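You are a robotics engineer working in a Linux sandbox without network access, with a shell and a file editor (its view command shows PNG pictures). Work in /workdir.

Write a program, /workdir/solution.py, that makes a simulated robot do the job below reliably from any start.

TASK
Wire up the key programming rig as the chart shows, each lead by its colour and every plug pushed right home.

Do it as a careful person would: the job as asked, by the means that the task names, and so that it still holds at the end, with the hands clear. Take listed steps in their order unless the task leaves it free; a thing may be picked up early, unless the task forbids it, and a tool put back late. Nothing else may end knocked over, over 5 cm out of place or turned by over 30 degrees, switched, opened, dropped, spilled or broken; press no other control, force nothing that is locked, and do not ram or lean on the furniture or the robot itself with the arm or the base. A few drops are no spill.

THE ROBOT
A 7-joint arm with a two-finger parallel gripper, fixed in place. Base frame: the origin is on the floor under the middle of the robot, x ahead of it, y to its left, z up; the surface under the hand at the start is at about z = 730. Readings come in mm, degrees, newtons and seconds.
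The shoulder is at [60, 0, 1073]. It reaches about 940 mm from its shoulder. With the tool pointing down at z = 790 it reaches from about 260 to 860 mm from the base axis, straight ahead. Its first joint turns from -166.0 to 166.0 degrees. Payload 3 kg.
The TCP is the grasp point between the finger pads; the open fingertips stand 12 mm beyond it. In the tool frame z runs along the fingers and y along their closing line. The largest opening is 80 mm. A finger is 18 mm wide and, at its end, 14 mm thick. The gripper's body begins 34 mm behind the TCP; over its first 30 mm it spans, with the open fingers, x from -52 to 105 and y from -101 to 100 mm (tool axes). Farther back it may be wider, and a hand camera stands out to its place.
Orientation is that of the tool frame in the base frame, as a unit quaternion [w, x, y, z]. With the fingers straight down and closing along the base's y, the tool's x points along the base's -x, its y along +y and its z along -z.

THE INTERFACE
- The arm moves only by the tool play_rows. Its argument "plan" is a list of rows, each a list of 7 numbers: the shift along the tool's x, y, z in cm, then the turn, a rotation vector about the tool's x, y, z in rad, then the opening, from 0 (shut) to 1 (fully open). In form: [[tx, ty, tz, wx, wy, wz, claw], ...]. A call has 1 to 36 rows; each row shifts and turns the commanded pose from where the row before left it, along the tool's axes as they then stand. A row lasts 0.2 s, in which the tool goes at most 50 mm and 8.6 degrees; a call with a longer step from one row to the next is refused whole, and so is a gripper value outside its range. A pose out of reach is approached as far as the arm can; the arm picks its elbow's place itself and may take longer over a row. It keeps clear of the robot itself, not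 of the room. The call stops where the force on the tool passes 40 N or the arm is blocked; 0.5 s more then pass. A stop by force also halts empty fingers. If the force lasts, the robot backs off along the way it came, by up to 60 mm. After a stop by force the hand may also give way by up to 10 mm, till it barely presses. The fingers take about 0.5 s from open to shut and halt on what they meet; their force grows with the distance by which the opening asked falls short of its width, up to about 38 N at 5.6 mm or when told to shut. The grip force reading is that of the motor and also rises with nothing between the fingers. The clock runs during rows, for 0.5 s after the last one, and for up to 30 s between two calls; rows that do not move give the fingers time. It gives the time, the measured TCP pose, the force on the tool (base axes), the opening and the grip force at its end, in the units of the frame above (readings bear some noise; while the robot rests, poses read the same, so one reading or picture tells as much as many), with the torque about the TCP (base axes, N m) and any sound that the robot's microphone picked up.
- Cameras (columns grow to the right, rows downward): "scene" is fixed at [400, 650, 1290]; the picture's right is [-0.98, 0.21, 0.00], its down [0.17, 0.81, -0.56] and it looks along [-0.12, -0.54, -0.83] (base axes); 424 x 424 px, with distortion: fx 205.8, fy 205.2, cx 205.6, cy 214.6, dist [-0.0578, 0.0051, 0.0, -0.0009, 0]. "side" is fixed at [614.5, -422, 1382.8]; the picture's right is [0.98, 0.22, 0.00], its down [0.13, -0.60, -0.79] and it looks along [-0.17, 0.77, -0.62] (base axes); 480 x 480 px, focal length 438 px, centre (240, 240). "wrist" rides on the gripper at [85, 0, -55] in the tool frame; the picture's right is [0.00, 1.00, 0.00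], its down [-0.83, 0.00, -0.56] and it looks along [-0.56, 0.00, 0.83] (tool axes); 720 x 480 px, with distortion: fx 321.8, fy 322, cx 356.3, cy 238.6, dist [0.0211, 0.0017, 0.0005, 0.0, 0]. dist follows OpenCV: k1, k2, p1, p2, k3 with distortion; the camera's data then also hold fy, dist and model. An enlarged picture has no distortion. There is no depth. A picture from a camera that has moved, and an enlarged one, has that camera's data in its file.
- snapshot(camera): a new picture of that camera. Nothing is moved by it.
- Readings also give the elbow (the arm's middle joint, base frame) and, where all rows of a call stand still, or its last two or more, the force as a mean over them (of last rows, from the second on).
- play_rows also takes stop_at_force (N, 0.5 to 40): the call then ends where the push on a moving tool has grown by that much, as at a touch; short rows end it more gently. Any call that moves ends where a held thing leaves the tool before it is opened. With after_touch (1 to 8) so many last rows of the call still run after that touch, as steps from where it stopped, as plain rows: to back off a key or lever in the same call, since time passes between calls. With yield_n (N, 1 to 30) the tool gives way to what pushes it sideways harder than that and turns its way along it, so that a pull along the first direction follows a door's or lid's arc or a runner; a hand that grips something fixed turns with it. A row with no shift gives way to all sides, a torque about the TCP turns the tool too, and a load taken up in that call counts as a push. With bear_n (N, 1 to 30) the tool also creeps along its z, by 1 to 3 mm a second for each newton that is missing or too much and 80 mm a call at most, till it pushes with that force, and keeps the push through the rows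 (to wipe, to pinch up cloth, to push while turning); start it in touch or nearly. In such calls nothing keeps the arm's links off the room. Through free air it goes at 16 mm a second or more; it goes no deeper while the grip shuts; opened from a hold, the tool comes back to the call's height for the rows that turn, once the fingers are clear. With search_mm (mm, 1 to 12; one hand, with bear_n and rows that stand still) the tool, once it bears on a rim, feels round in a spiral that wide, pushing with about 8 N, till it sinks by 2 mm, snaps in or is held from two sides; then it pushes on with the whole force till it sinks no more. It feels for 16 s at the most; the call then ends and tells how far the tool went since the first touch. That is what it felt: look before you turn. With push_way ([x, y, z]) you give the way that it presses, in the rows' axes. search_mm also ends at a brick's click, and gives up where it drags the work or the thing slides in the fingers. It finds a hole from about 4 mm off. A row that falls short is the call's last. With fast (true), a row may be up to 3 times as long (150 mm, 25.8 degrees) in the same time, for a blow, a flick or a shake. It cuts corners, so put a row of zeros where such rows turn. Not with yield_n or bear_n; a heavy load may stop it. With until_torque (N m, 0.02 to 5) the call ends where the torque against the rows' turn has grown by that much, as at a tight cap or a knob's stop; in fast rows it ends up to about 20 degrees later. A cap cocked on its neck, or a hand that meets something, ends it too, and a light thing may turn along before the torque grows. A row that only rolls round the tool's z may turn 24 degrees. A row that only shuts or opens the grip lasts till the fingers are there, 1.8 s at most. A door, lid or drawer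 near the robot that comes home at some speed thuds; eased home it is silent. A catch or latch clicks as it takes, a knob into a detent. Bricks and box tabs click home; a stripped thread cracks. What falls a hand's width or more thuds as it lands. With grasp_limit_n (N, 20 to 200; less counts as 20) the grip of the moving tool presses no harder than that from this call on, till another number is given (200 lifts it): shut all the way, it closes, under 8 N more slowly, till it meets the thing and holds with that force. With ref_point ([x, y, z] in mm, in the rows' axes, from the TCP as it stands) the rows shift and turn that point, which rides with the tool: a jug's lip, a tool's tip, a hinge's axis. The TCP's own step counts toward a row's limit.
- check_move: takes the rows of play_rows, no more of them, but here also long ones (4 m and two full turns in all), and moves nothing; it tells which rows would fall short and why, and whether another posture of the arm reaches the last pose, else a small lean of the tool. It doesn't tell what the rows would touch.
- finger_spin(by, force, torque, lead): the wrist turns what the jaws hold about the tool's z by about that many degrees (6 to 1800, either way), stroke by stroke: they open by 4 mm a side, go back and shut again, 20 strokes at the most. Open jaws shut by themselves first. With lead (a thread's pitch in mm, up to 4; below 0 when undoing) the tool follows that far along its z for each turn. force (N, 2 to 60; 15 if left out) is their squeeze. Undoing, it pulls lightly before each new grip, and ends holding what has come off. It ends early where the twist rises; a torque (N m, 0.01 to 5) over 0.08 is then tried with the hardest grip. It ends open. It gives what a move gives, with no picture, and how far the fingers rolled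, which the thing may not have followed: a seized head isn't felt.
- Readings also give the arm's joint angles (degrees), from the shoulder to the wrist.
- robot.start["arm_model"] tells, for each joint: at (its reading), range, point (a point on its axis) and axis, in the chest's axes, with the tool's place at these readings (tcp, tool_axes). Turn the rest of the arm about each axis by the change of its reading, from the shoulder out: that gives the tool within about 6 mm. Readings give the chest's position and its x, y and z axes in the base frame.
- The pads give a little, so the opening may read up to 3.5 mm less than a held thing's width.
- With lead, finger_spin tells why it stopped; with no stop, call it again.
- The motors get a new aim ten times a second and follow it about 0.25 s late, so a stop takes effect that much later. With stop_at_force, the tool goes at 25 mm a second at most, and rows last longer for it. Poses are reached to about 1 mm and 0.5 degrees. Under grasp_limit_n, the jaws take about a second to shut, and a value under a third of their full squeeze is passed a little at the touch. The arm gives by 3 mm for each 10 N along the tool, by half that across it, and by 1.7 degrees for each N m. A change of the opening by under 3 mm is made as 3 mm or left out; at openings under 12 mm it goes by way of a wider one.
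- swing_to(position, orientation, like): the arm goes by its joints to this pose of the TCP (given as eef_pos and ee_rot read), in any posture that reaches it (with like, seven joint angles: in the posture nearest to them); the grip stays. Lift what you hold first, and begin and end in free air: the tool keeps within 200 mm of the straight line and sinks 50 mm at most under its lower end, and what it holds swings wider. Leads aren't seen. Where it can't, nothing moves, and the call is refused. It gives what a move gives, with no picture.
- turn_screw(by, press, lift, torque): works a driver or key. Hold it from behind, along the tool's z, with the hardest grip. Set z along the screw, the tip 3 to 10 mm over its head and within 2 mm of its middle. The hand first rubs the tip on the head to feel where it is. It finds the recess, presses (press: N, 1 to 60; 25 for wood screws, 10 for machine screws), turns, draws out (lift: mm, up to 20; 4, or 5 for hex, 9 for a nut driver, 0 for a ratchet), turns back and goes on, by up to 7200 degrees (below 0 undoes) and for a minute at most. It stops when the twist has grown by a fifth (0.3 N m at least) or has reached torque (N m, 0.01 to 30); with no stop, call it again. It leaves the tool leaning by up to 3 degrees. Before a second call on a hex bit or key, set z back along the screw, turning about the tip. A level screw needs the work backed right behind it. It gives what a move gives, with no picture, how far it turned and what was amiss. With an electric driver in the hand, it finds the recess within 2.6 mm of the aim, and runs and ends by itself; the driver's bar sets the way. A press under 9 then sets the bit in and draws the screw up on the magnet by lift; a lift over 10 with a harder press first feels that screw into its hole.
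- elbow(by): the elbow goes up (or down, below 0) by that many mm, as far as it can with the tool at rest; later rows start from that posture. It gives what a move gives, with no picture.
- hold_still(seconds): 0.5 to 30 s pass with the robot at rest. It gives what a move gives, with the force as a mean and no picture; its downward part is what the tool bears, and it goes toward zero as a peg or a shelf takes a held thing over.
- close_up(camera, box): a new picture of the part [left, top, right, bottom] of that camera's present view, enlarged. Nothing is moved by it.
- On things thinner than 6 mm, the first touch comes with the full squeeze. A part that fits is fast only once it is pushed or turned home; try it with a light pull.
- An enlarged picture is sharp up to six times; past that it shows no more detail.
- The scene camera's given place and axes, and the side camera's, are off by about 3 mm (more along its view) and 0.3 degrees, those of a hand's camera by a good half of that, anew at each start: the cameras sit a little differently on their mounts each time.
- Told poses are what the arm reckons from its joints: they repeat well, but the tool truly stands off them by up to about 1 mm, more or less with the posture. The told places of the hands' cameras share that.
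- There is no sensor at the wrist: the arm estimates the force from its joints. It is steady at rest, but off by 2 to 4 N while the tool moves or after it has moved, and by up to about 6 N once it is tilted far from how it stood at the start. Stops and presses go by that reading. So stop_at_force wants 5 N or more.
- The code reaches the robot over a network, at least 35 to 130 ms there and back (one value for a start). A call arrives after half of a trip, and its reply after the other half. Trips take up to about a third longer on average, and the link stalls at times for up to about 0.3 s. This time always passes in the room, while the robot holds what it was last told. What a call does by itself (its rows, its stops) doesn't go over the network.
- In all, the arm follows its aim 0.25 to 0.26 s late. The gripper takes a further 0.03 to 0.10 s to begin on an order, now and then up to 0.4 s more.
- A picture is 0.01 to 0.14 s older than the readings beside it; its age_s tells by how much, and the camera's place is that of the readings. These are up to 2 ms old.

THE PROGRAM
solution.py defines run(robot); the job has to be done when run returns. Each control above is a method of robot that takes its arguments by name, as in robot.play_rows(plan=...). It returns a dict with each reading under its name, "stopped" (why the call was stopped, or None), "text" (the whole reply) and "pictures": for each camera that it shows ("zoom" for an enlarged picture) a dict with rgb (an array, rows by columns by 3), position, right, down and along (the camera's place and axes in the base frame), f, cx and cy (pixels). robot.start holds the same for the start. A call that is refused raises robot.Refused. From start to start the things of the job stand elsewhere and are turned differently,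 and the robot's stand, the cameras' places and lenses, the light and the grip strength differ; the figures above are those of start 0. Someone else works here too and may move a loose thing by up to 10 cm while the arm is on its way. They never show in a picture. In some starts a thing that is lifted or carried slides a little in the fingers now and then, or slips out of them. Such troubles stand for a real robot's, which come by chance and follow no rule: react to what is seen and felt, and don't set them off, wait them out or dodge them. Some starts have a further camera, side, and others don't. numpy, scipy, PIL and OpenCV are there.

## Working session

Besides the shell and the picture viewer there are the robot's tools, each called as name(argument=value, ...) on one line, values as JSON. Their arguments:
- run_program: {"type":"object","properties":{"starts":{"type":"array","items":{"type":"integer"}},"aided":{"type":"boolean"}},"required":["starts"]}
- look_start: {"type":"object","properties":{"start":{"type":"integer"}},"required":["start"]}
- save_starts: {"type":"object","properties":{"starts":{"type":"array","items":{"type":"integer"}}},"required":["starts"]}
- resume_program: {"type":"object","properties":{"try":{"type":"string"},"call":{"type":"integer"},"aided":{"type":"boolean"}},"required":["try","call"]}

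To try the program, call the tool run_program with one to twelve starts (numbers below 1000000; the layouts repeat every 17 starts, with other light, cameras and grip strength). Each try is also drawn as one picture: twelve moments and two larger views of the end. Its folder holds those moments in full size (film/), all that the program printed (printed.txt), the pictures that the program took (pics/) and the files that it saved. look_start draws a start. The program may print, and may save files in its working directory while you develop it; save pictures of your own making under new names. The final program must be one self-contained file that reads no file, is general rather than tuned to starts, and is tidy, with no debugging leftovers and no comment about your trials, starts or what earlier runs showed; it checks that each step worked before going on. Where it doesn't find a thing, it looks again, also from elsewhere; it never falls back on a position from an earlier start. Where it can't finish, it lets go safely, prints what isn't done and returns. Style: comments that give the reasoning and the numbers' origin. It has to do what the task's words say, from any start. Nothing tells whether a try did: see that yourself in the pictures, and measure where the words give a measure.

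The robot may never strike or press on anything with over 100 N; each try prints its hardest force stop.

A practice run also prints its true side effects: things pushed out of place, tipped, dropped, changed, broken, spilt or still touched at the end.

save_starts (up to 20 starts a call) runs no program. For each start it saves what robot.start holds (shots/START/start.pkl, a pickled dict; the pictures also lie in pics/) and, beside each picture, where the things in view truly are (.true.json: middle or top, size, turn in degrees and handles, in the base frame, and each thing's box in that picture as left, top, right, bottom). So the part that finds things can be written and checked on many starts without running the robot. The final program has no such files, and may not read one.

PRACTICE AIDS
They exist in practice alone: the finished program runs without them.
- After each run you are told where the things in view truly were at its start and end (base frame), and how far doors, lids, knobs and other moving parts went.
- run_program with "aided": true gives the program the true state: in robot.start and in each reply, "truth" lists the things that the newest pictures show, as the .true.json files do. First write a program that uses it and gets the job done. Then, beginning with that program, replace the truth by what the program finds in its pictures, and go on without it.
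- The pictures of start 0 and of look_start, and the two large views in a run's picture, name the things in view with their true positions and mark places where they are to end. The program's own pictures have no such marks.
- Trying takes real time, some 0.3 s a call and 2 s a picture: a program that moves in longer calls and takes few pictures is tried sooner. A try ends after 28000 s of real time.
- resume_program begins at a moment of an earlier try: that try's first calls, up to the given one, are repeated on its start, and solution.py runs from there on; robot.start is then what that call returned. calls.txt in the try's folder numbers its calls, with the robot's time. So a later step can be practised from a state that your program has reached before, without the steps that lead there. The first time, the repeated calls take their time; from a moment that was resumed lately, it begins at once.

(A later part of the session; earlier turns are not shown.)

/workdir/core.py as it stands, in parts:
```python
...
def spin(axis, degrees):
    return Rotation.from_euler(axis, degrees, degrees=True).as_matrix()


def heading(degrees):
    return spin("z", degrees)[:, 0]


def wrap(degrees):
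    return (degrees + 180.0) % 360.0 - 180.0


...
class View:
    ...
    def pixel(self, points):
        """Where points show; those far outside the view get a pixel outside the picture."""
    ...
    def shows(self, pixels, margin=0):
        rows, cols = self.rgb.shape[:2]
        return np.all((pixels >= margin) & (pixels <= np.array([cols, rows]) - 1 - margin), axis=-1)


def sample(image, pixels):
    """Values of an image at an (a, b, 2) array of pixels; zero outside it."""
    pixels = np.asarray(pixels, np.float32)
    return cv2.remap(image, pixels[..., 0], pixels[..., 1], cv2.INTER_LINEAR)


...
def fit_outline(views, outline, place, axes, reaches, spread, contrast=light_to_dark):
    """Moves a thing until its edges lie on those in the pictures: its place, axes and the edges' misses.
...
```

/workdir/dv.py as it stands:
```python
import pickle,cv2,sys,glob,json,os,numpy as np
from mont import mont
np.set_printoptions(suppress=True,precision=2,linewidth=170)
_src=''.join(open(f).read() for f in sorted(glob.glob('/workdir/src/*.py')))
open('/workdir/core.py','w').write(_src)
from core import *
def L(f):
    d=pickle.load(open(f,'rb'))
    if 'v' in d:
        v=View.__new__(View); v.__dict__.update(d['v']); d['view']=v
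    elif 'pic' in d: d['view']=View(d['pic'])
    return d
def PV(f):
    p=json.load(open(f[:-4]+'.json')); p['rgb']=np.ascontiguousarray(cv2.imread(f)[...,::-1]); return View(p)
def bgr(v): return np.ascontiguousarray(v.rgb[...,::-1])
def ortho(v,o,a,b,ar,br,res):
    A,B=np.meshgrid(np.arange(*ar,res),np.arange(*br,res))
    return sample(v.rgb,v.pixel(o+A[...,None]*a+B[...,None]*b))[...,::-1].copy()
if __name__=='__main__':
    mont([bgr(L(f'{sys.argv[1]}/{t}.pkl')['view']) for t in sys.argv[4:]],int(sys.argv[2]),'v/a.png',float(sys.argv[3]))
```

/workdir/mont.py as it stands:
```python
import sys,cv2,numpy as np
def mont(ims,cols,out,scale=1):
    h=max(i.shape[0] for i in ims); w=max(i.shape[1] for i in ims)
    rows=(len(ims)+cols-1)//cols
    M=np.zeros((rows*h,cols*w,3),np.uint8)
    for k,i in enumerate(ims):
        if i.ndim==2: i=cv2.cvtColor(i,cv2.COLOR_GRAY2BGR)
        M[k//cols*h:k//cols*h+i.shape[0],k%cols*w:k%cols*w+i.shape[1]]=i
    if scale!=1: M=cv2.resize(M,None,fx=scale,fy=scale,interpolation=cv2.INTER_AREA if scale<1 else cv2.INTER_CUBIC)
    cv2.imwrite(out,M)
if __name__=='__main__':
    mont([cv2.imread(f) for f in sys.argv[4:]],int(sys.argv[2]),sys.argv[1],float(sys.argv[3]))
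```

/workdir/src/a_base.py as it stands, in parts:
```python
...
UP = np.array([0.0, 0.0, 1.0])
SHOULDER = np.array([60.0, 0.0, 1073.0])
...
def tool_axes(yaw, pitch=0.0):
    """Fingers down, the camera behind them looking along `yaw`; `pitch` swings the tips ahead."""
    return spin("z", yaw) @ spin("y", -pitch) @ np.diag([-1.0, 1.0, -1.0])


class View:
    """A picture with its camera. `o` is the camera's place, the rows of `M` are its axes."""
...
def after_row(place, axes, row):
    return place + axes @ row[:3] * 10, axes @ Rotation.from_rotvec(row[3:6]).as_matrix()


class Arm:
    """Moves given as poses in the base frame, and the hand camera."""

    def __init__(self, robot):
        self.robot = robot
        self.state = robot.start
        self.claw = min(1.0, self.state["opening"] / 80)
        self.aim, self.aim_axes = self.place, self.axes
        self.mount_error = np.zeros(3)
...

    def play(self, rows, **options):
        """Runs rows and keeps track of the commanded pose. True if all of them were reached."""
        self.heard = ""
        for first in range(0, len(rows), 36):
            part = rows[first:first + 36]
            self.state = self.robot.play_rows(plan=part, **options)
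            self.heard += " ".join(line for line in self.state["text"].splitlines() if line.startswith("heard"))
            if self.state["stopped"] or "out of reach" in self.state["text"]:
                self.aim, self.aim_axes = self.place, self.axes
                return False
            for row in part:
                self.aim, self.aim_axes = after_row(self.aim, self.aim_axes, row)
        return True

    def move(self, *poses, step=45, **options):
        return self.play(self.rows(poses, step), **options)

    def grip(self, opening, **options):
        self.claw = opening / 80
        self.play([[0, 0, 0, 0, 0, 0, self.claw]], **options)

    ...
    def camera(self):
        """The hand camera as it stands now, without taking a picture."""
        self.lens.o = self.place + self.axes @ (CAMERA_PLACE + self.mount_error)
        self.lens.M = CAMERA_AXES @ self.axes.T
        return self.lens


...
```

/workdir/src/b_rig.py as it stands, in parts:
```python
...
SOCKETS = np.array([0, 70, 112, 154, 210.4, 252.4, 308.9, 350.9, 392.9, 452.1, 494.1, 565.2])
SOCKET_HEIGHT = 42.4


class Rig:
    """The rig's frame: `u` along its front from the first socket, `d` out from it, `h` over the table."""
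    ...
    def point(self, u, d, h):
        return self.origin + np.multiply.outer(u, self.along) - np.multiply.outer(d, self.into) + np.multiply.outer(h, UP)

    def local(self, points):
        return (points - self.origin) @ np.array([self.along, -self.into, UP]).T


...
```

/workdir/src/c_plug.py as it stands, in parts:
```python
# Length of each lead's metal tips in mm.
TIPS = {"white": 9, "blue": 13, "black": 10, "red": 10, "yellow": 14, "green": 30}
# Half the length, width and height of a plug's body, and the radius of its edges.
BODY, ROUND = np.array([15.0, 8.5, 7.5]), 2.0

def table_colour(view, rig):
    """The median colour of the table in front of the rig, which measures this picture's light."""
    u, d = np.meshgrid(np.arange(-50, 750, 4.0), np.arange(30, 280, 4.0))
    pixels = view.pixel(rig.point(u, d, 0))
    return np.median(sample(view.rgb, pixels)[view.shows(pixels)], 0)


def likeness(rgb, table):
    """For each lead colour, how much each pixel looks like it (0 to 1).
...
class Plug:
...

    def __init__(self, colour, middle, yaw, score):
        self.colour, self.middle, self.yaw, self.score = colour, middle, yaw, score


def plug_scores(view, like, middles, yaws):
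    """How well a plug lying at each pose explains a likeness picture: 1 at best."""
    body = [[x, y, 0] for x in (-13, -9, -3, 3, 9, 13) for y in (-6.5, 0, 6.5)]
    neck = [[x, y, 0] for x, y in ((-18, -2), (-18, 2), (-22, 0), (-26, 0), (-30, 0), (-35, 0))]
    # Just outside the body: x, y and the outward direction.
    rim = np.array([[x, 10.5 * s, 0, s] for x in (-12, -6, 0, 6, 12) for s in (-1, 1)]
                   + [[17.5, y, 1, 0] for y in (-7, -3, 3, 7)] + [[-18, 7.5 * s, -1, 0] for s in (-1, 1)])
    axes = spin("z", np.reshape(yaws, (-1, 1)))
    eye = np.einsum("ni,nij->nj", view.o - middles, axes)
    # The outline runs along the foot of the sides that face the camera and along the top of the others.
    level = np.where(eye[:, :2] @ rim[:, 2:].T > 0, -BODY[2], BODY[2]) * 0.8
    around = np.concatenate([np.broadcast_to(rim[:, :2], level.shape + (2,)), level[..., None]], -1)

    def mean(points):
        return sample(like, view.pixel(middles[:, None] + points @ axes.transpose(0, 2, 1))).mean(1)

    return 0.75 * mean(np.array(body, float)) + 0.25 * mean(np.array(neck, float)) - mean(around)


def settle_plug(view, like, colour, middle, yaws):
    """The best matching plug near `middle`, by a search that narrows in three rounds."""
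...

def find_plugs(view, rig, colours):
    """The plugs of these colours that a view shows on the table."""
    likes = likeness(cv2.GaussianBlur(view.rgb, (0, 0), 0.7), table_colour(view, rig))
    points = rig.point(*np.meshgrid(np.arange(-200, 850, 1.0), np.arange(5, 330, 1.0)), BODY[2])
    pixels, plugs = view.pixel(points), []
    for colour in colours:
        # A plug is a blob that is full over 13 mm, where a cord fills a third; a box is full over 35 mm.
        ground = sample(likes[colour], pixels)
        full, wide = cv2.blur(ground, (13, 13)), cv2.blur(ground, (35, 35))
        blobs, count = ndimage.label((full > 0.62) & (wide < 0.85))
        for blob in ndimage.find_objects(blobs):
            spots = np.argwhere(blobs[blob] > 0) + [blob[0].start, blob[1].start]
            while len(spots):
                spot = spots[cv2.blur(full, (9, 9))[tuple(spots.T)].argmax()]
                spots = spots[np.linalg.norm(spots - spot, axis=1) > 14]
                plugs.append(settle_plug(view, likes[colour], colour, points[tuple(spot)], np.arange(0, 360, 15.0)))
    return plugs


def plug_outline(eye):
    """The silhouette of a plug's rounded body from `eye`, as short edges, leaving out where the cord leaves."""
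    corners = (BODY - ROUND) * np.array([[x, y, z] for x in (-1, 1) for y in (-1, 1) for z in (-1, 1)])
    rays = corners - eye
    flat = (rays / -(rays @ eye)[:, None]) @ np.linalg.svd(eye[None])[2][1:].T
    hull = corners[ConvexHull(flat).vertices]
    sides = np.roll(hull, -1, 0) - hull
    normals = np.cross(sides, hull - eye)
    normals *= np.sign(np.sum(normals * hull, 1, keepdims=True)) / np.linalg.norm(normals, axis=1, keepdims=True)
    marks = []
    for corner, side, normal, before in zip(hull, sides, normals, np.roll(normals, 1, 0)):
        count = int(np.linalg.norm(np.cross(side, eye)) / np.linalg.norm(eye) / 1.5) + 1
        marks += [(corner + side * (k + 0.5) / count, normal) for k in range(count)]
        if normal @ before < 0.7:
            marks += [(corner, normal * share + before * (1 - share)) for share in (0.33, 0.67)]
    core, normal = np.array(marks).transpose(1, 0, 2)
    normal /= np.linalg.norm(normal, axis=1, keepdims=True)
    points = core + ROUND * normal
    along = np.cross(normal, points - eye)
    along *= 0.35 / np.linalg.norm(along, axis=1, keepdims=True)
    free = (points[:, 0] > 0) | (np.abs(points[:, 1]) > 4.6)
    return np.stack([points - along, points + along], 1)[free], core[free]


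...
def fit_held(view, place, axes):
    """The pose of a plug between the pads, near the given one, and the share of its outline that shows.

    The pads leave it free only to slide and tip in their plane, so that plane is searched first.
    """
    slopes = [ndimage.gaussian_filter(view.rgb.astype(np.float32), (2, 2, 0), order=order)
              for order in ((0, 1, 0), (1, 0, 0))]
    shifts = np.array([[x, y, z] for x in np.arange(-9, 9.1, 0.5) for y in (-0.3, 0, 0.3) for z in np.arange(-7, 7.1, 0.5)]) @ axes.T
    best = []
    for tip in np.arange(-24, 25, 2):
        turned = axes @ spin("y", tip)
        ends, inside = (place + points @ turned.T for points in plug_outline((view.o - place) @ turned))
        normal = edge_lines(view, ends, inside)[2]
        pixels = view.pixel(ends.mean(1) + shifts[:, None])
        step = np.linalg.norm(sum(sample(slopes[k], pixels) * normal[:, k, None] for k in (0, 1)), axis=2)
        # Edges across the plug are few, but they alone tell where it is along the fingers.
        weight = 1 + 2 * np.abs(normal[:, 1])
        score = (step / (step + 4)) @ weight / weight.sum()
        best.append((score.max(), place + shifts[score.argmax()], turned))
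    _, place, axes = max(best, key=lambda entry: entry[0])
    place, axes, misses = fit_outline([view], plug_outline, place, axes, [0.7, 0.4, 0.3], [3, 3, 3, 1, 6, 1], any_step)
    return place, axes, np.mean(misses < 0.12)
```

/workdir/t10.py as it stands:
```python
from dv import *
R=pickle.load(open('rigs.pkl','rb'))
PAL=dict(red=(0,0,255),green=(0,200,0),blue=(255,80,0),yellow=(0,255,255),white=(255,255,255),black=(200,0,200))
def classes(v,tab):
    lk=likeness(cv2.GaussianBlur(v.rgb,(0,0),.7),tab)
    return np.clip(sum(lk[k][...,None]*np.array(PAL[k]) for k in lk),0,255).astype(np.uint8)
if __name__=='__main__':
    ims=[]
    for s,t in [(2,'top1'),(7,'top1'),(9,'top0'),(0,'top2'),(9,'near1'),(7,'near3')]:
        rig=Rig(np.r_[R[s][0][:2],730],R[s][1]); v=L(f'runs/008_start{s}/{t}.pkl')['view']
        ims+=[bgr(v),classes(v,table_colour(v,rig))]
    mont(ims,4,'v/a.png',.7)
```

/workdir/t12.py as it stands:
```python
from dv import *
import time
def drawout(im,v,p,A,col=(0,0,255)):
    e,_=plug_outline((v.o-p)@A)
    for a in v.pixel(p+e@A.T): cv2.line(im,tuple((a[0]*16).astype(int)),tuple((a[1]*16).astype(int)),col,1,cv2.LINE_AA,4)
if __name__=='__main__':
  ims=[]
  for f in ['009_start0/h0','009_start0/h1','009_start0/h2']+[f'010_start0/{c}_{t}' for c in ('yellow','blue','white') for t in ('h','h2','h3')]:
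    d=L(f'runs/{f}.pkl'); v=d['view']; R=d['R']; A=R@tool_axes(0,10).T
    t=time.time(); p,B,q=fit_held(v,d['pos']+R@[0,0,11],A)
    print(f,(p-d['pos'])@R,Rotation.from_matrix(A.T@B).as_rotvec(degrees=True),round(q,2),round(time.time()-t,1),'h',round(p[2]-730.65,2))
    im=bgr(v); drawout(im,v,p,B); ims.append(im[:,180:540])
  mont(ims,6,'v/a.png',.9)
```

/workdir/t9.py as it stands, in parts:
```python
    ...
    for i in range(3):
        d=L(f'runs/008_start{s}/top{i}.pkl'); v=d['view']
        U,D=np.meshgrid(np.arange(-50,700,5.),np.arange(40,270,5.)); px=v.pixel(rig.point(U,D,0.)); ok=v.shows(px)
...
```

```bash
cd /workdir && python3 - <<'E'
s=open('src/c_plug.py').read()
s=s.replace("np.array([15.0, 8.5, 7.5]), 2.0","np.array([16.0, 8.6, 7.6]), 2.7")
s=s.replace('TIPS = {"white": 9, "blue": 13, "black": 10, "red": 10, "yellow": 14, "green": 30}','TIPS = {"white": 9, "blue": 13, "black": 10, "red": 10, "yellow": 14, "green": 30}')
s=s.replace("for x in (-13, -9, -3, 3, 9, 13) for y in (-6.5, 0, 6.5)","for x in (-14, -9, -3, 3, 9, 14) for y in (-6.5, 0, 6.5)")
s=s.replace("((-18, -2), (-18, 2), (-22, 0), (-26, 0), (-30, 0), (-35, 0))","((-19, -2), (-19, 2), (-23, 0), (-27, 0), (-31, 0), (-36, 0))")
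s=s.replace("[[17.5, y, 1, 0]","[[18, y, 1, 0]").replace("[[-18, 7.5 * s","[[-18.5, 7.5 * s")
a=s.index("def find_plugs"); b=s.index("def plug_outline")
s=s[:a]+'''class Ground:
    """The table in front of the rig as one hand-camera view shows it, in cells of 1 mm."""

    U, D = np.meshgrid(np.arange(-200, 850.0), np.arange(0, TABLE_EDGE))

    def __init__(self, view, rig):
        self.view, self.rig = view, rig
        self.likes = likeness(cv2.GaussianBlur(view.rgb, (0, 0), 0.7), table_colour(view, rig))
        self.points = rig.point(self.U, self.D, 5)
        pixels = view.pixel(self.points)
        # The fingers fill the picture from 14.5 degrees below its middle on.
        sight = (self.points - view.o) @ view.M.T
        self.seen = view.shows(pixels) & (sight[..., 1] < 0.258 * sight[..., 2])
        self.maps = {colour: sample(like, pixels) * self.seen for colour, like in self.likes.items()}

    def plugs(self, colour):
        """The plugs of this colour that lie in the view, best match first."""
        # A plug fills a square of 13 mm, of which a cord fills a third; a box fills one of 35 mm.
        ground = self.maps[colour]
        full = cv2.blur(ground, (13, 13))
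        spots = np.argwhere((full > 0.62) & (cv2.blur(ground, (35, 35)) < 0.85))
        full, found, plugs = cv2.blur(full, (11, 11)), [], []
        while len(spots):
            spot = spots[full[tuple(spots.T)].argmax()]
            spots = spots[np.linalg.norm(spots - spot, axis=1) > 12]
            middle = self.rig.point(self.U[tuple(spot)], self.D[tuple(spot)], BODY[2])
            found.append(settle_plug(self.view, self.likes[colour], colour, middle, np.arange(0, 360, 15.0)))
        for plug in sorted(found, key=lambda plug: -plug.score):
            ends = [self.cell(plug.middle + x * heading(plug.yaw)) for x in (-30, 0, 12)]
            if plug.score > 0.6 and all(self.seen[end] for end in ends) and not plug.near(plugs, 18):
                plugs.append(plug)
        return plugs

    def cell(self, points):
        u, d, _ = np.moveaxis(self.rig.local(points), -1, 0)
        return (np.clip(np.round(d), 0, len(self.U) - 1).astype(int),
                np.clip(np.round(u - self.U[0, 0]), 0, self.U.shape[1] - 1).astype(int))


'''+s[b:]
s=s.replace('''colour, middle, yaw, score


def plug_scores''','''colour, middle, yaw, score

    def near(self, others, distance):
        return [other for other in others if np.linalg.norm(other.middle - self.middle) < distance]


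def plug_scores''')
s=s.replace("[3, 3, 3, 1, 6, 1], any_step","[3, 3, 3, 0.3, 6, 0.3], any_step")
open('src/c_plug.py','w').write(s)
s=open('src/b_rig.py').read()
s=s.replace("SOCKET_HEIGHT = 42.4\n","SOCKET_HEIGHT = 42.4\n# The table ends this far in front of the rig.\nTABLE_EDGE = 280\n")
s+='''

def fit_socket(view, rig, socket):
    """Where a close view shows a socket, from the edges of its 24 x 22 mm plate; None if it doesn't."""
    sides = [[[0, 12 * s, z], [0, 12 * s, z + 4]] for s in (-1, 1) for z in (-8, -4, 0, 4)]
    sides += [[[0, y, 11 * s], [0, y + 4, 11 * s]] for s in (-1, 1) for y in (-8, -4, 0, 4)]
    plate = {view: (np.array(sides, float), np.zeros((len(sides), 3)))}
    place, _, misses = fit_outline([view], plate, rig.point(SOCKETS[socket], 0, SOCKET_HEIGHT), spin("z", rig.yaw),
                                   [2.5, 1, 0.6], [0.4, 3, 3, 0.1, 0.1, 0.1])
    return place if np.mean(misses < 0.3) > 0.6 else None
'''
open('src/b_rig.py','w').write(s)
E
cat > t11.py <<'E'
from dv import *
import time
from t10 import PAL
R=pickle.load(open('rigs.pkl','rb'))
def drawplug(im,v,p,txt=True):
    A=spin('z',p.yaw); q=v.pixel(p.middle+np.array([[15,8.5,7.5],[15,-8.5,7.5],[-15,-8.5,7.5],[-15,8.5,7.5]])@A.T)
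    cv2.polylines(im,[q.round().astype(np.int32)],True,PAL[p.colour] if p.score<.5 else (0,0,0),1)
    a=v.pixel(p.middle+np.array([[0,0,7.5],[25,0,7.5]])@A.T).round().astype(int); cv2.line(im,tuple(a[0]),tuple(a[1]),(255,0,255),1)
    if txt: cv2.putText(im,f'{p.colour[:3]}{p.score:.2f}',tuple(a[0]+[8,0]),0,.4,(0,0,0),1)
if __name__=='__main__':
  ims=[];T=[];F=[]
  for s in range(12):
    rig=Rig(np.r_[R[s][0][:2],730],R[s][1])
    for i in range(3):
        d=L(f'runs/008_start{s}/top{i}.pkl'); v=d['view']; t=time.time(); g=Ground(v,rig); P=[p for c in TIPS for p in g.plugs(c)]; t=time.time()-t
        im=bgr(v)
        for p in P:
            drawplug(im,v,p)
            if p.colour=='red':
                if p.score<.85: F.append((round(float(p.score),2),p.colour,s,i,rig.local(p.middle)[:2].round().tolist()))
                continue
            tr=[(np.array(q['centre'])-(TIPS[p.colour]-12)/2*heading(q['yaw']+90),q['yaw']+90) for q in d['truth'] if q['name']==p.colour+' plug']
            e=[(np.linalg.norm((c-p.middle)[:2]),wrap(p.yaw-y)) for c,y in tr]
            if e and min(e)[0]<10: T.append((p.score,*min(e)))
            else: F.append((round(float(p.score),2),p.colour,s,i,rig.local(p.middle)[:2].round().tolist()))
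        if i==1: ims.append(im)
    print(s,len(P),round(t,1),end='; ')
  T=np.array(T); print(len(T)); print(np.percentile(np.abs(T),[0,2,10,50,90,98,100],axis=0)); print(len(F),sorted(F)[::-1][:45])
  for f,k in [('009_start0/s0z',0),('010_start0/yellow_s',10),('010_start0/blue_s',6),('010_start0/white_s',1)]:
    rig=Rig(np.array([385.29,530.44,730.72]),45.08); p=fit_socket(L(f'runs/{f}.pkl')['view'],rig,k); print(f,None if p is None else rig.local(p)-[SOCKETS[k],0,42.4])
E
python3 t11.py; python3 t12.py
```

```text
0 11 0.5; 1 14 0.5; 2 11 0.5; 3 12 0.6; 4 15 0.5; 5 12 0.5; 6 13 0.4; 7 13 0.5; 8 11 0.6; 9 12 0.4; 10 14 0.5; 11 12 0.5; 274
[[  0.66   0.06   0.  ]
 [  0.74   0.41   0.  ]
 [  0.88   1.03   0.  ]
 [  0.97   2.18   1.  ]
 [  1.     4.74   3.  ]
 [  1.     7.33  12.86]
 [  1.     8.16 172.  ]]
186 [(0.98, 'white', 9, 0, [273.0, 137.0]), (0.86, 'black', 11, 2, [846.0, 166.0]), (0.85, 'black', 10, 2, [847.0, 191.0]), (0.85, 'black', 9, 2, [852.0, 141.0]), (0.85, 'black', 7, 2, [843.0, 180.0]), (0.85, 'black', 5, 2, [851.0, 154.0]), (0.85, 'black', 4, 2, [848.0, 187.0]), (0.85, 'black', 1, 2, [848.0, 162.0]), (0.84, 'black', 2, 2, [844.0, 167.0]), (0.83, 'black', 3, 2, [847.0, 186.0]), (0.82, 'black', 9, 2, [851.0, 122.0]), (0.82, 'black', 8, 2, [849.0, 179.0]), (0.81, 'black', 11, 2, [847.0, 144.0]), (0.81, 'black', 10, 2, [848.0, 145.0]), (0.81, 'black', 10, 2, [847.0, 168.0]), (0.81, 'black', 7, 2, [843.0, 159.0]), (0.81, 'black', 1, 2, [848.0, 138.0]), (0.8, 'black', 9, 2, [846.0, 160.0]), (0.8, 'black', 7, 2, [838.0, 198.0]), (0.8, 'black', 4, 2, [845.0, 206.0]), (0.79, 'red', 7, 1, [596.0, 99.0]), (0.79, 'black', 10, 2, [841.0, 212.0]), (0.79, 'black', 1, 2, [842.0, 180.0]), (0.79, 'black', 0, 2, [846.0, 174.0]), (0.78, 'white', 6, 0, [-104.0, 167.0]),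 (0.78, 'black', 5, 2, [845.0, 177.0]), (0.78, 'black', 3, 2, [847.0, 168.0]), (0.77, 'green', 11, 1, [65.0, 70.0]), (0.77, 'black', 6, 2, [849.0, 143.0]), (0.77, 'black', 6, 2, [849.0, 117.0]), (0.77, 'black', 0, 2, [850.0, 147.0]), (0.76, 'white', 10, 0, [272.0, 144.0]), (0.76, 'white', 9, 0, [-106.0, 228.0]), (0.76, 'white', 2, 0, [-103.0, 167.0]), (0.75, 'yellow', 0, 2, [327.0, 97.0]), (0.75, 'white', 9, 0, [-82.0, 227.0]), (0.75, 'white', 6, 0, [-102.0, 229.0]), (0.75, 'white', 2, 0, [-102.0, 230.0]), (0.75, 'white', 1, 0, [258.0, 153.0]), (0.75, 'white', 0, 0, [-104.0, 167.0]), (0.75, 'black', 8, 2, [851.0, 146.0]), (0.74, 'yellow', 7, 2, [235.0, 179.0]), (0.74, 'white', 5, 0, [-75.0, 222.0]), (0.74, 'white', 4, 0, [253.0, 126.0]), (0.74, 'black', 5, 2, [853.0, 121.0])]
009_start0/s0z [-0.11  0.14  0.37]
010_start0/yellow_s [-0.09  0.64  0.25]
010_start0/blue_s None
010_start0/white_s [0.02 0.09 0.38]
009_start0/h0 [ 1.11 -0.01 10.5 ] [-0.16 -0.62  0.02] 0.83 1.0 h 7.42
009_start0/h1 [ 0.88  0.1  10.32] [-0.18 -0.65  0.14] 0.88 0.9 h 47.13
009_start0/h2 [ 0.58 -0.3   9.82] [-0.15 -0.48  0.26] 0.83 1.1 h 42.88
010_start0/yellow_h [ 1.01 -0.04  9.39] [-0.2  -0.21  0.17] 0.85 1.1 h 68.02
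010_start0/yellow_h2 [1.03 0.3  9.82] [-0.2  -0.33  0.13] 0.83 1.0 h 43.0
010_start0/yellow_h3 [1.24 0.23 9.33] [-0.04 -0.51  0.01] 0.9 1.0 h 38.64
010_start0/blue_h [-0.52  0.16 16.53] [-0.18 -0.3   0.36] 0.79 1.1 h 61.65
010_start0/blue_h2 [-0.22  0.3  16.55] [-0.1  -0.34  0.47] 0.75 1.1 h 46.29
010_start0/blue_h3 [ 0.14  0.36 16.09] [-0.27 -0.1   0.26] 0.73 1.1 h 42.08
010_start0/white_h [-3.6   0.25 11.08] [-0.14 -0.92 -0.08] 0.83 1.0 h 68.05
010_start0/white_h2 [-3.3   0.15 10.8 ] [ 0.02 -0.83  0.  ] 0.83 1.0 h 44.36
010_start0/white_h3 [-3.26  0.01 10.6 ] [-0.03 -0.83  0.14] 0.83 0.9 h 40.15
```

```bash
cd /workdir && python3 - <<'E'
s=open('src/a_base.py').read()
a=s.index('class Arm:'); b=s.index('    def play(self')
s=s[:a]+'''def bearing(place):
    return np.degrees(np.arctan2(place[1] - SHOULDER[1], place[0] - SHOULDER[0]))


class Arm:
    """Moves given as (place, yaw, pitch) in the base frame, and the hand camera."""

    def __init__(self, robot):
        self.robot = robot
        self.state = robot.start
        self.claw = min(1.0, self.state["opening"] / 80)
        self.aim, self.aim_axes = self.place, self.axes
        self.mount_error = np.zeros(3)
        self.heard = ""
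        self.lens = View(robot.start["pictures"]["wrist"])

    @property
    def place(self):
        return np.array(self.state["eef_pos"], float)

    @property
    def axes(self):
        w, x, y, z = self.state["ee_rot"]
        return Rotation.from_quat([x, y, z, w]).as_matrix()

    @property
    def force(self):
        return np.array(self.state["force"], float)

    @property
    def pose(self):
        """The commanded pose."""
        yaw = np.degrees(np.arctan2(-self.aim_axes[0, 1], self.aim_axes[1, 1]))
        return self.aim, yaw, np.degrees(np.arcsin(-self.aim_axes[2, 0]))

    def rows(self, poses, step):
        """Rows from the commanded pose through `poses`, at most `step` mm and 8 degrees each.

        The hand turns the way that never points it back at the shoulder, where the last joint ends.
        The robot rounds what it is sent, so each row is rounded here and the next makes up for it.
        """
        marks = [np.r_[place, bearing(place) + wrap(yaw - bearing(place)), pitch]
                 for place, yaw, pitch in (self.pose, *poses)]
        place, axes, rows = self.aim, self.aim_axes, []
        for start, goal in zip(marks, marks[1:]):
            way = goal - start
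            count = int(np.ceil(max(np.linalg.norm(way[:3]) / step, np.linalg.norm(way[3:]) / 7.5, 1)))
            for mark in np.linspace(start, goal, count + 1)[1:]:
                turn = Rotation.from_matrix(axes.T @ tool_axes(*mark[3:])).as_rotvec()
                turn *= min(1, 0.145 / (np.linalg.norm(turn) + 1e-9))
                rows.append(np.r_[np.round((mark[:3] - place) @ axes / 10, 2), np.round(turn, 3), self.claw].tolist())
                place, axes = after_row(place, axes, rows[-1])
        return rows

'''+s[b:]
s=s.replace('''    def grip(self''','''    def rise(self, by, **options):
        place, yaw, pitch = self.pose
        return self.move((place + by * UP, yaw, pitch), **options)

    def reaches(self, pose):
        return "fall short" not in self.robot.check_move(plan=self.rows([pose], 1e3))["text"]

    def grip(self''')
open('src/a_base.py','w').write(s)
s=open('src/c_plug.py').read()
s=s.replace("np.arange(-200, 850.0)","np.arange(-200, 800.0)")
s=s.replace("+ [[18, y, 1, 0] for y in (-7, -3, 3, 7)] + [[-18.5, 7.5 * s, -1, 0] for s in (-1, 1)])","+ [[18, y, 1, 0] for y in (-7, -3, 3, 7)]\n                   + [[x, 8 * s, -1, 0] for x in (-19, -26, -33) for s in (-1, 1)])")
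s=s.replace("- mean(around)","- 1.3 * mean(around)")
open('src/c_plug.py','w').write(s)
E
cat > e4.py <<'E'
def run(robot):
    arm=Arm(robot)
    for p in [([600,200,790],45,10),([900,100,790],45,10),([1000,100,790],45,10),([250,100,750],45,10),([500,100,790],200,10)]:
        r=robot.check_move(plan=arm.rows([(np.array(p[0],float),*p[1:])],1e3)); print(p,{k:v for k,v in r.items() if k in('text','stopped')},list(r))
E
cat src/*.py dev.py e4.py > solution.py; sed -i 's/if p.colour==.red.:/if abs(rig.local(p.middle)[0]-rig.local(v.o)[0])>190: continue\n            if p.colour=="red":/' t11.py; python3 t11.py
```

```text
0 8 0.4; 1 8 0.5; 2 7 0.4; 3 7 0.5; 4 7 0.4; 5 8 0.5; 6 9 0.5; 7 8 0.4; 8 8 0.5; 9 8 0.4; 10 8 0.4; 11 8 0.5; 171
[[0.84 0.06 0.  ]
 [0.88 0.46 0.  ]
 [0.94 1.03 0.  ]
 [1.   2.02 1.  ]
 [1.   3.68 3.  ]
 [1.   5.85 4.  ]
 [1.   8.   6.  ]]
34 [(0.68, 'yellow', 2, 0, [-79.0, 83.0]), (0.66, 'yellow', 11, 0, [-79.0, 83.0]), (0.66, 'yellow', 6, 0, [-79.0, 83.0]), (0.66, 'yellow', 5, 0, [-80.0, 81.0]), (0.66, 'yellow', 4, 0, [-79.0, 84.0]), (0.66, 'yellow', 3, 0, [-80.0, 82.0]), (0.66, 'yellow', 1, 0, [-79.0, 84.0]), (0.66, 'yellow', 0, 0, [-79.0, 83.0]), (0.66, 'white', 9, 0, [-93.0, 109.0]), (0.65, 'yellow', 9, 0, [-79.0, 81.0]), (0.65, 'yellow', 7, 0, [-77.0, 86.0]), (0.65, 'white', 6, 0, [-84.0, 167.0]), (0.65, 'white', 6, 0, [-103.0, 167.0]), (0.65, 'white', 2, 0, [-83.0, 167.0]), (0.64, 'yellow', 8, 0, [-79.0, 82.0]), (0.64, 'yellow', 8, 0, [-84.0, 120.0]), (0.64, 'white', 2, 0, [-103.0, 167.0]), (0.63, 'yellow', 10, 0, [-81.0, 122.0]), (0.63, 'yellow', 4, 0, [-83.0, 121.0]), (0.62, 'yellow', 6, 0, [-107.0, 81.0]), (0.62, 'yellow', 1, 0, [-84.0, 121.0]), (0.62, 'white', 11, 0, [-84.0, 230.0]), (0.62, 'white', 9, 0, [-85.0, 164.0]), (0.62, 'white', 9, 0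, [-86.0, 229.0]), (0.62, 'white', 9, 0, [-106.0, 228.0]), (0.62, 'white', 6, 0, [-102.0, 229.0]), (0.62, 'white', 0, 0, [-104.0, 167.0]), (0.61, 'yellow', 11, 0, [-84.0, 120.0]), (0.61, 'yellow', 9, 0, [-108.0, 78.0]), (0.61, 'yellow', 6, 0, [-83.0, 119.0]), (0.61, 'yellow', 0, 0, [-83.0, 120.0]), (0.61, 'white', 6, 0, [-84.0, 228.0]), (0.61, 'white', 2, 0, [-102.0, 230.0]), (0.61, 'white', 0, 0, [-84.0, 167.0])]
009_start0/s0z [-0.11  0.14  0.37]
010_start0/yellow_s [-0.09  0.64  0.25]
010_start0/blue_s None
010_start0/white_s [0.02 0.09 0.38]
```

run_program(starts=[0], aided=true)

```text
start 0: the program ran to its end; ended at 1 s after 5 calls; force stops 0; side effects: none; picture: runs/011_start0/film.png
truly, at the start (base frame, mm): green lead middle [241.0, 427.0, 734.0]; green plug middle [306.0, 509.0, 737.0], turned -53.0 degrees; green plug middle [338.0, 467.0, 737.0], turned -53.0 degrees; black lead middle [325.0, 334.0, 734.0]; black plug middle [393.0, 400.0, 737.0], turned -61.0 degrees; black plug middle [418.0, 355.0, 737.0], turned -61.0 degrees; white lead middle [439.0, 206.0, 734.0]; white plug middle [451.0, 298.0, 737.0], turned -23.0 degrees; white plug middle [500.0, 280.0, 737.0], turned -24.0 degrees; yellow lead middle [513.0, 159.0, 734.0]; yellow plug middle [560.0, 247.0, 737.0], turned -43.0 degrees; yellow plug middle [596.0, 209.0, 737.0], turned -44.0 degrees; blue lead middle [585.0, 65.0, 734.0]; blue plug middle [620.0, 155.0, 737.0], turned -37.0 degrees; blue plug middle [662.0, 123.0, 737.0], turned -37.0 degrees; red lead middle [589.0, -35.0, 734.0]
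truly, at the end (base frame, mm): green lead middle [241.0, 427.0, 734.0]; green plug middle [306.0, 509.0, 737.0], turned -53.0 degrees; green plug middle [338.0, 467.0, 737.0], turned -53.0 degrees; black lead middle [325.0, 334.0, 734.0]; black plug middle [393.0, 400.0, 737.0], turned -61.0 degrees; black plug middle [418.0, 355.0, 737.0], turned -61.0 degrees; white lead middle [439.0, 206.0, 734.0]; white plug middle [451.0, 298.0, 737.0], turned -23.0 degrees; white plug middle [500.0, 280.0, 737.0], turned -24.0 degrees; yellow lead middle [513.0, 159.0, 734.0]; yellow plug middle [560.0, 247.0, 737.0], turned -43.0 degrees; yellow plug middle [596.0, 209.0, 737.0], turned -44.0 degrees; blue lead middle [585.0, 65.0, 734.0]; blue plug middle [620.0, 155.0, 737.0], turned -37.0 degrees; blue plug middle [662.0, 123.0, 737.0], turned -37.0 degrees; red lead middle [589.0, -35.0, 734.0]
([600, 200, 790], 45, 10) {'stopped': None, 'text': 'every row is in reach'} ['stopped', 'text', 'every row is in reach', 'truth', 'pictures']
([900, 100, 790], 45, 10) {'stopped': None, 'text': 'would fall short: row 7 (row 7: the arm is stretched; short by 21.0 mm and 1.0 degrees; no clear posture reaches the last pose from here)'} ['stopped', 'text', 'would fall short', 'truth', 'pictures']
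([1000, 100, 790], 45, 10) {'stopped': None, 'text': 'would fall short: row 6, 7 (row 6: the arm is stretched; short by 16.0 mm and 1.0 degrees; no clear posture reaches the last pose from here)'} ['stopped', 'text', 'would fall short', 'truth', 'pictures']
([250, 100, 750], 45, 10) {'stopped': None, 'text': "would fall short: row 5, 6, 7 (row 5: the arm would meet the robot's body; short by 53.0 mm and 5.0 degrees; no clear posture reaches the last pose from here; it does with the tool turned by [-15.0, 0.0, -2.0] degrees about the base axes)"} ['stopped', 'text', 'would fall short', 'truth', 'pictures']
([500, 100, 790], 200, 10) {'stopped': None, 'text': 'would fall short: row 22 (row 22: joint 2, 7 at its end (1 is at the shoulder); short by 20.0 mm and 7.0 degrees; another posture of the arm reaches the last pose)'} ['stopped', 'text', 'would fall short', 'truth', 'pictures']
```

```bash
cd /workdir && sed -i 's/plug.score > 0.6 and/plug.score > 0.7 and/' src/c_plug.py && cat > src/d_plan.py <<'E'


# The sockets, counted from the left, that the chart has each lead join.
WIRING = {"white": (0, 1), "black": (2, 4), "blue": (3, 6), "red": (5, 7), "green": (8, 9), "yellow": (10, 11)}
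# A lead that is set aside has its plugs this far to either side of its place and this far from the rig.
ASIDE_HALF, ASIDE_OUT = 24, 95


def overlap(first, second, margin):
    return max(0, min(first[1], second[1]) - max(first[0], second[0]) + margin)


def plan(loose, wired, last_place, asides=3):
    """The cheapest way to wire the loose leads: (cost, steps), a step being (colour, place or None).

    `loose` gives the stretch along the rig that each lead lies on. A wired lead hangs out over
    the table and would trap whatever lies under it, so leads in the way are first set aside.
    Costs are millimetres of overlap; setting a lead aside counts as 25, and more if it is far.
    """
    if not loose:
        return 0, []
    zones = {colour: SOCKETS[list(pair)] for colour, pair in WIRING.items()}
    rests = {colour: {name: span for name, span in loose.items() if name != colour} for colour in loose}
    # A finger beside a plug needs 20 mm up to the next cord.
    trapped = {colour: sum(overlap(zones[colour], span, 20) for span in rests[colour].values()) for colour in loose}
    free = [colour for colour in loose if trapped[colour] == 0]
    options = []
    for colour in free[:1] or sorted(loose, key=trapped.get)[:2]:
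        cost, steps = plan(rests[colour], wired + [colour], last_place, asides)
        options.append((cost + trapped[colour], [(colour, None)] + steps))
    for colour in loose if asides and not free else []:
        places = np.arange(0, last_place, 5.0)
        spans = [(place - ASIDE_HALF - 9, place + ASIDE_HALF + 9) for place in places]
        taken = list(rests[colour].values()) + [zones[name] for name in wired]
        costs = np.array([25 + 2 * sum(overlap(span, other, 20) for other in taken) for span in spans])
        costs = costs + np.abs(places - np.mean(loose[colour])) / 25
        for name in rests[colour]:
            if overlap(zones[name], loose[colour], 20) > 0:
                # The best place that clears this lead's way, with 10 mm to spare if there is room.
                index = np.argmin(costs + [overlap(zones[name], span, 20) + overlap(zones[name], span, 30) / 5 for span in spans])
                if costs[index] < 120:
                    cost, steps = plan({**loose, colour: spans[index]}, wired, last_place, asides - 1)
                    options.append((cost + costs[index], [(colour, places[index])] + steps))
    return min(options, key=lambda option: option[0])


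class Scene:
    """The loose plugs and the cords, put together from views along the rig."""

    def __init__(self, grounds):
        self.rig = grounds[0].rig
        self.cell = grounds[0].cell
        off = np.array([np.where(ground.seen, np.abs(Ground.U - self.rig.local(ground.view.o)[0]), 1e4) for ground in grounds])
        self.masks, self.plugs = {}, {}
        for colour in WIRING:
            joined = np.take_along_axis(np.array([ground.maps[colour] for ground in grounds]), off.argmin(0)[None], 0)[0]
            self.masks[colour] = cv2.blur(joined, (3, 3)) > 0.55
            # A plug shows best in the view that is most nearly over it.
            ranked = sorted(((plug.score - distance[self.cell(plug.middle)] / 1500, plug)
                             for ground, distance in zip(grounds, off) for plug in ground.plugs(colour)),
                            key=lambda entry: -entry[0])
            self.plugs[colour] = []
            for _, plug in ranked:
                if not plug.near(self.plugs[colour], 18):
                    self.plugs[colour].append(plug)

    def span(self, colour, plugs):
        """The stretch along the rig that a lead covers, as far out as wired leads reach (180 mm)."""
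        pieces = ndimage.label(cv2.dilate(self.masks[colour].astype(np.uint8), np.ones((9, 9))))[0]
        own = np.isin(pieces, [pieces[self.cell(plug.middle)] for plug in plugs]) & self.masks[colour]
        along = np.r_[Ground.U[own & (Ground.D < 180)], [self.rig.local(plug.middle)[0] for plug in plugs]]
        return along.min(), along.max()
E
cat > t14.py <<'E'
from dv import *
import time
R=pickle.load(open('rigs.pkl','rb'))
for s in range(12):
    rig=Rig(np.r_[R[s][0][:2],730],R[s][1])
    sc=Scene([Ground(L(f'runs/008_start{s}/top{i}.pkl')['view'],rig) for i in range(3)])
    loose={c:sc.span(c,sc.plugs[c][:2]) for c in WIRING}
    t=time.time(); cost,steps=plan(loose,[],680)
    print(s,[len(sc.plugs[c]) for c in WIRING],{c[:3]:(int(a),int(b)) for c,(a,b) in sorted(loose.items(),key=lambda x:x[1])}); print('   ',round(cost),' '.join(c+('' if p is None else f'>{p:.0f}') for c,p in steps),round(time.time()-t,1))
E
python3 t14.py
```

```text
0 [2, 2, 2, 2, 2, 2] {'gre': (-60, 18), 'bla': (65, 159), 'whi': (195, 293), 'yel': (315, 387), 'blu': (423, 498), 'red': (507, 577)}
    82 white>630 black blue yellow>415 red yellow green white 5.8
1 [2, 2, 2, 2, 2, 2] {'gre': (-20, 61), 'bla': (93, 162), 'whi': (198, 270), 'yel': (246, 378), 'blu': (325, 436), 'red': (494, 576)}
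    56 red>630 yellow blue>330 green white black blue red 3.2
2 [2, 2, 2, 2, 2, 1] {'gre': (-59, 21), 'bla': (80, 168), 'whi': (195, 270), 'yel': (250, 371), 'blu': (378, 470), 'red': (497, 568)}
    68 red>630 yellow blue>330 green white black blue red 1.5
3 [2, 2, 2, 2, 2, 2] {'gre': (-36, 52), 'bla': (54, 138), 'whi': (194, 269), 'yel': (296, 376), 'blu': (405, 503), 'red': (527, 628)}
    102 yellow>675 white>350 black blue green white red yellow 9.7
4 [2, 2, 1, 2, 2, 2] {'gre': (-26, 48), 'bla': (58, 165), 'whi': (186, 270), 'yel': (279, 381), 'blu': (336, 448), 'red': (456, 559)}
    83 black>130 red>630 yellow blue>330 green white black blue red 8.5
5 [2, 2, 2, 2, 2, 2] {'gre': (-60, 41), 'bla': (79, 185), 'whi': (210, 283), 'yel': (302, 373), 'blu': (413, 488), 'red': (478, 554)}
    76 yellow>610 blue>340 green white black blue red yellow 6.8
6 [2, 2, 2, 2, 2, 2] {'gre': (-49, 43), 'bla': (69, 173), 'whi': (157, 263), 'yel': (284, 360), 'blu': (395, 466), 'red': (490, 588)}
    79 red>630 yellow blue>330 green white black blue red 1.9
7 [1, 2, 1, 2, 2, 2] {'gre': (-31, 36), 'bla': (92, 161), 'whi': (196, 270), 'yel': (224, 296), 'blu': (386, 521), 'red': (503, 621)}
    72 yellow>675 blue>330 green white black blue red yellow 4.8
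8 [2, 2, 2, 2, 2, 2] {'gre': (-43, 33), 'bla': (102, 199), 'whi': (215, 288), 'yel': (299, 383), 'blu': (393, 489), 'red': (504, 604)}
    69 yellow>660 blue>340 green white black blue red yellow 4.5
9 [2, 2, 2, 2, 2, 2] {'gre': (-3, 68), 'bla': (103, 174), 'whi': (197, 279), 'yel': (317, 389), 'blu': (404, 485), 'red': (504, 605)}
    67 yellow>660 blue>335 green white black blue red yellow 3.7
10 [2, 2, 2, 2, 2, 2] {'gre': (-32, 65), 'bla': (89, 159), 'whi': (212, 285), 'yel': (302, 379), 'blu': (404, 477), 'red': (513, 611)}
    61 red>630 yellow blue>340 green white black blue red 6.3
11 [2, 2, 2, 2, 2, 2] {'gre': (-2, 89), 'bla': (92, 181), 'whi': (213, 285), 'yel': (302, 387), 'blu': (338, 409), 'red': (542, 613)}
    54 red>630 yellow blue>340 green white black blue red 2.8
```

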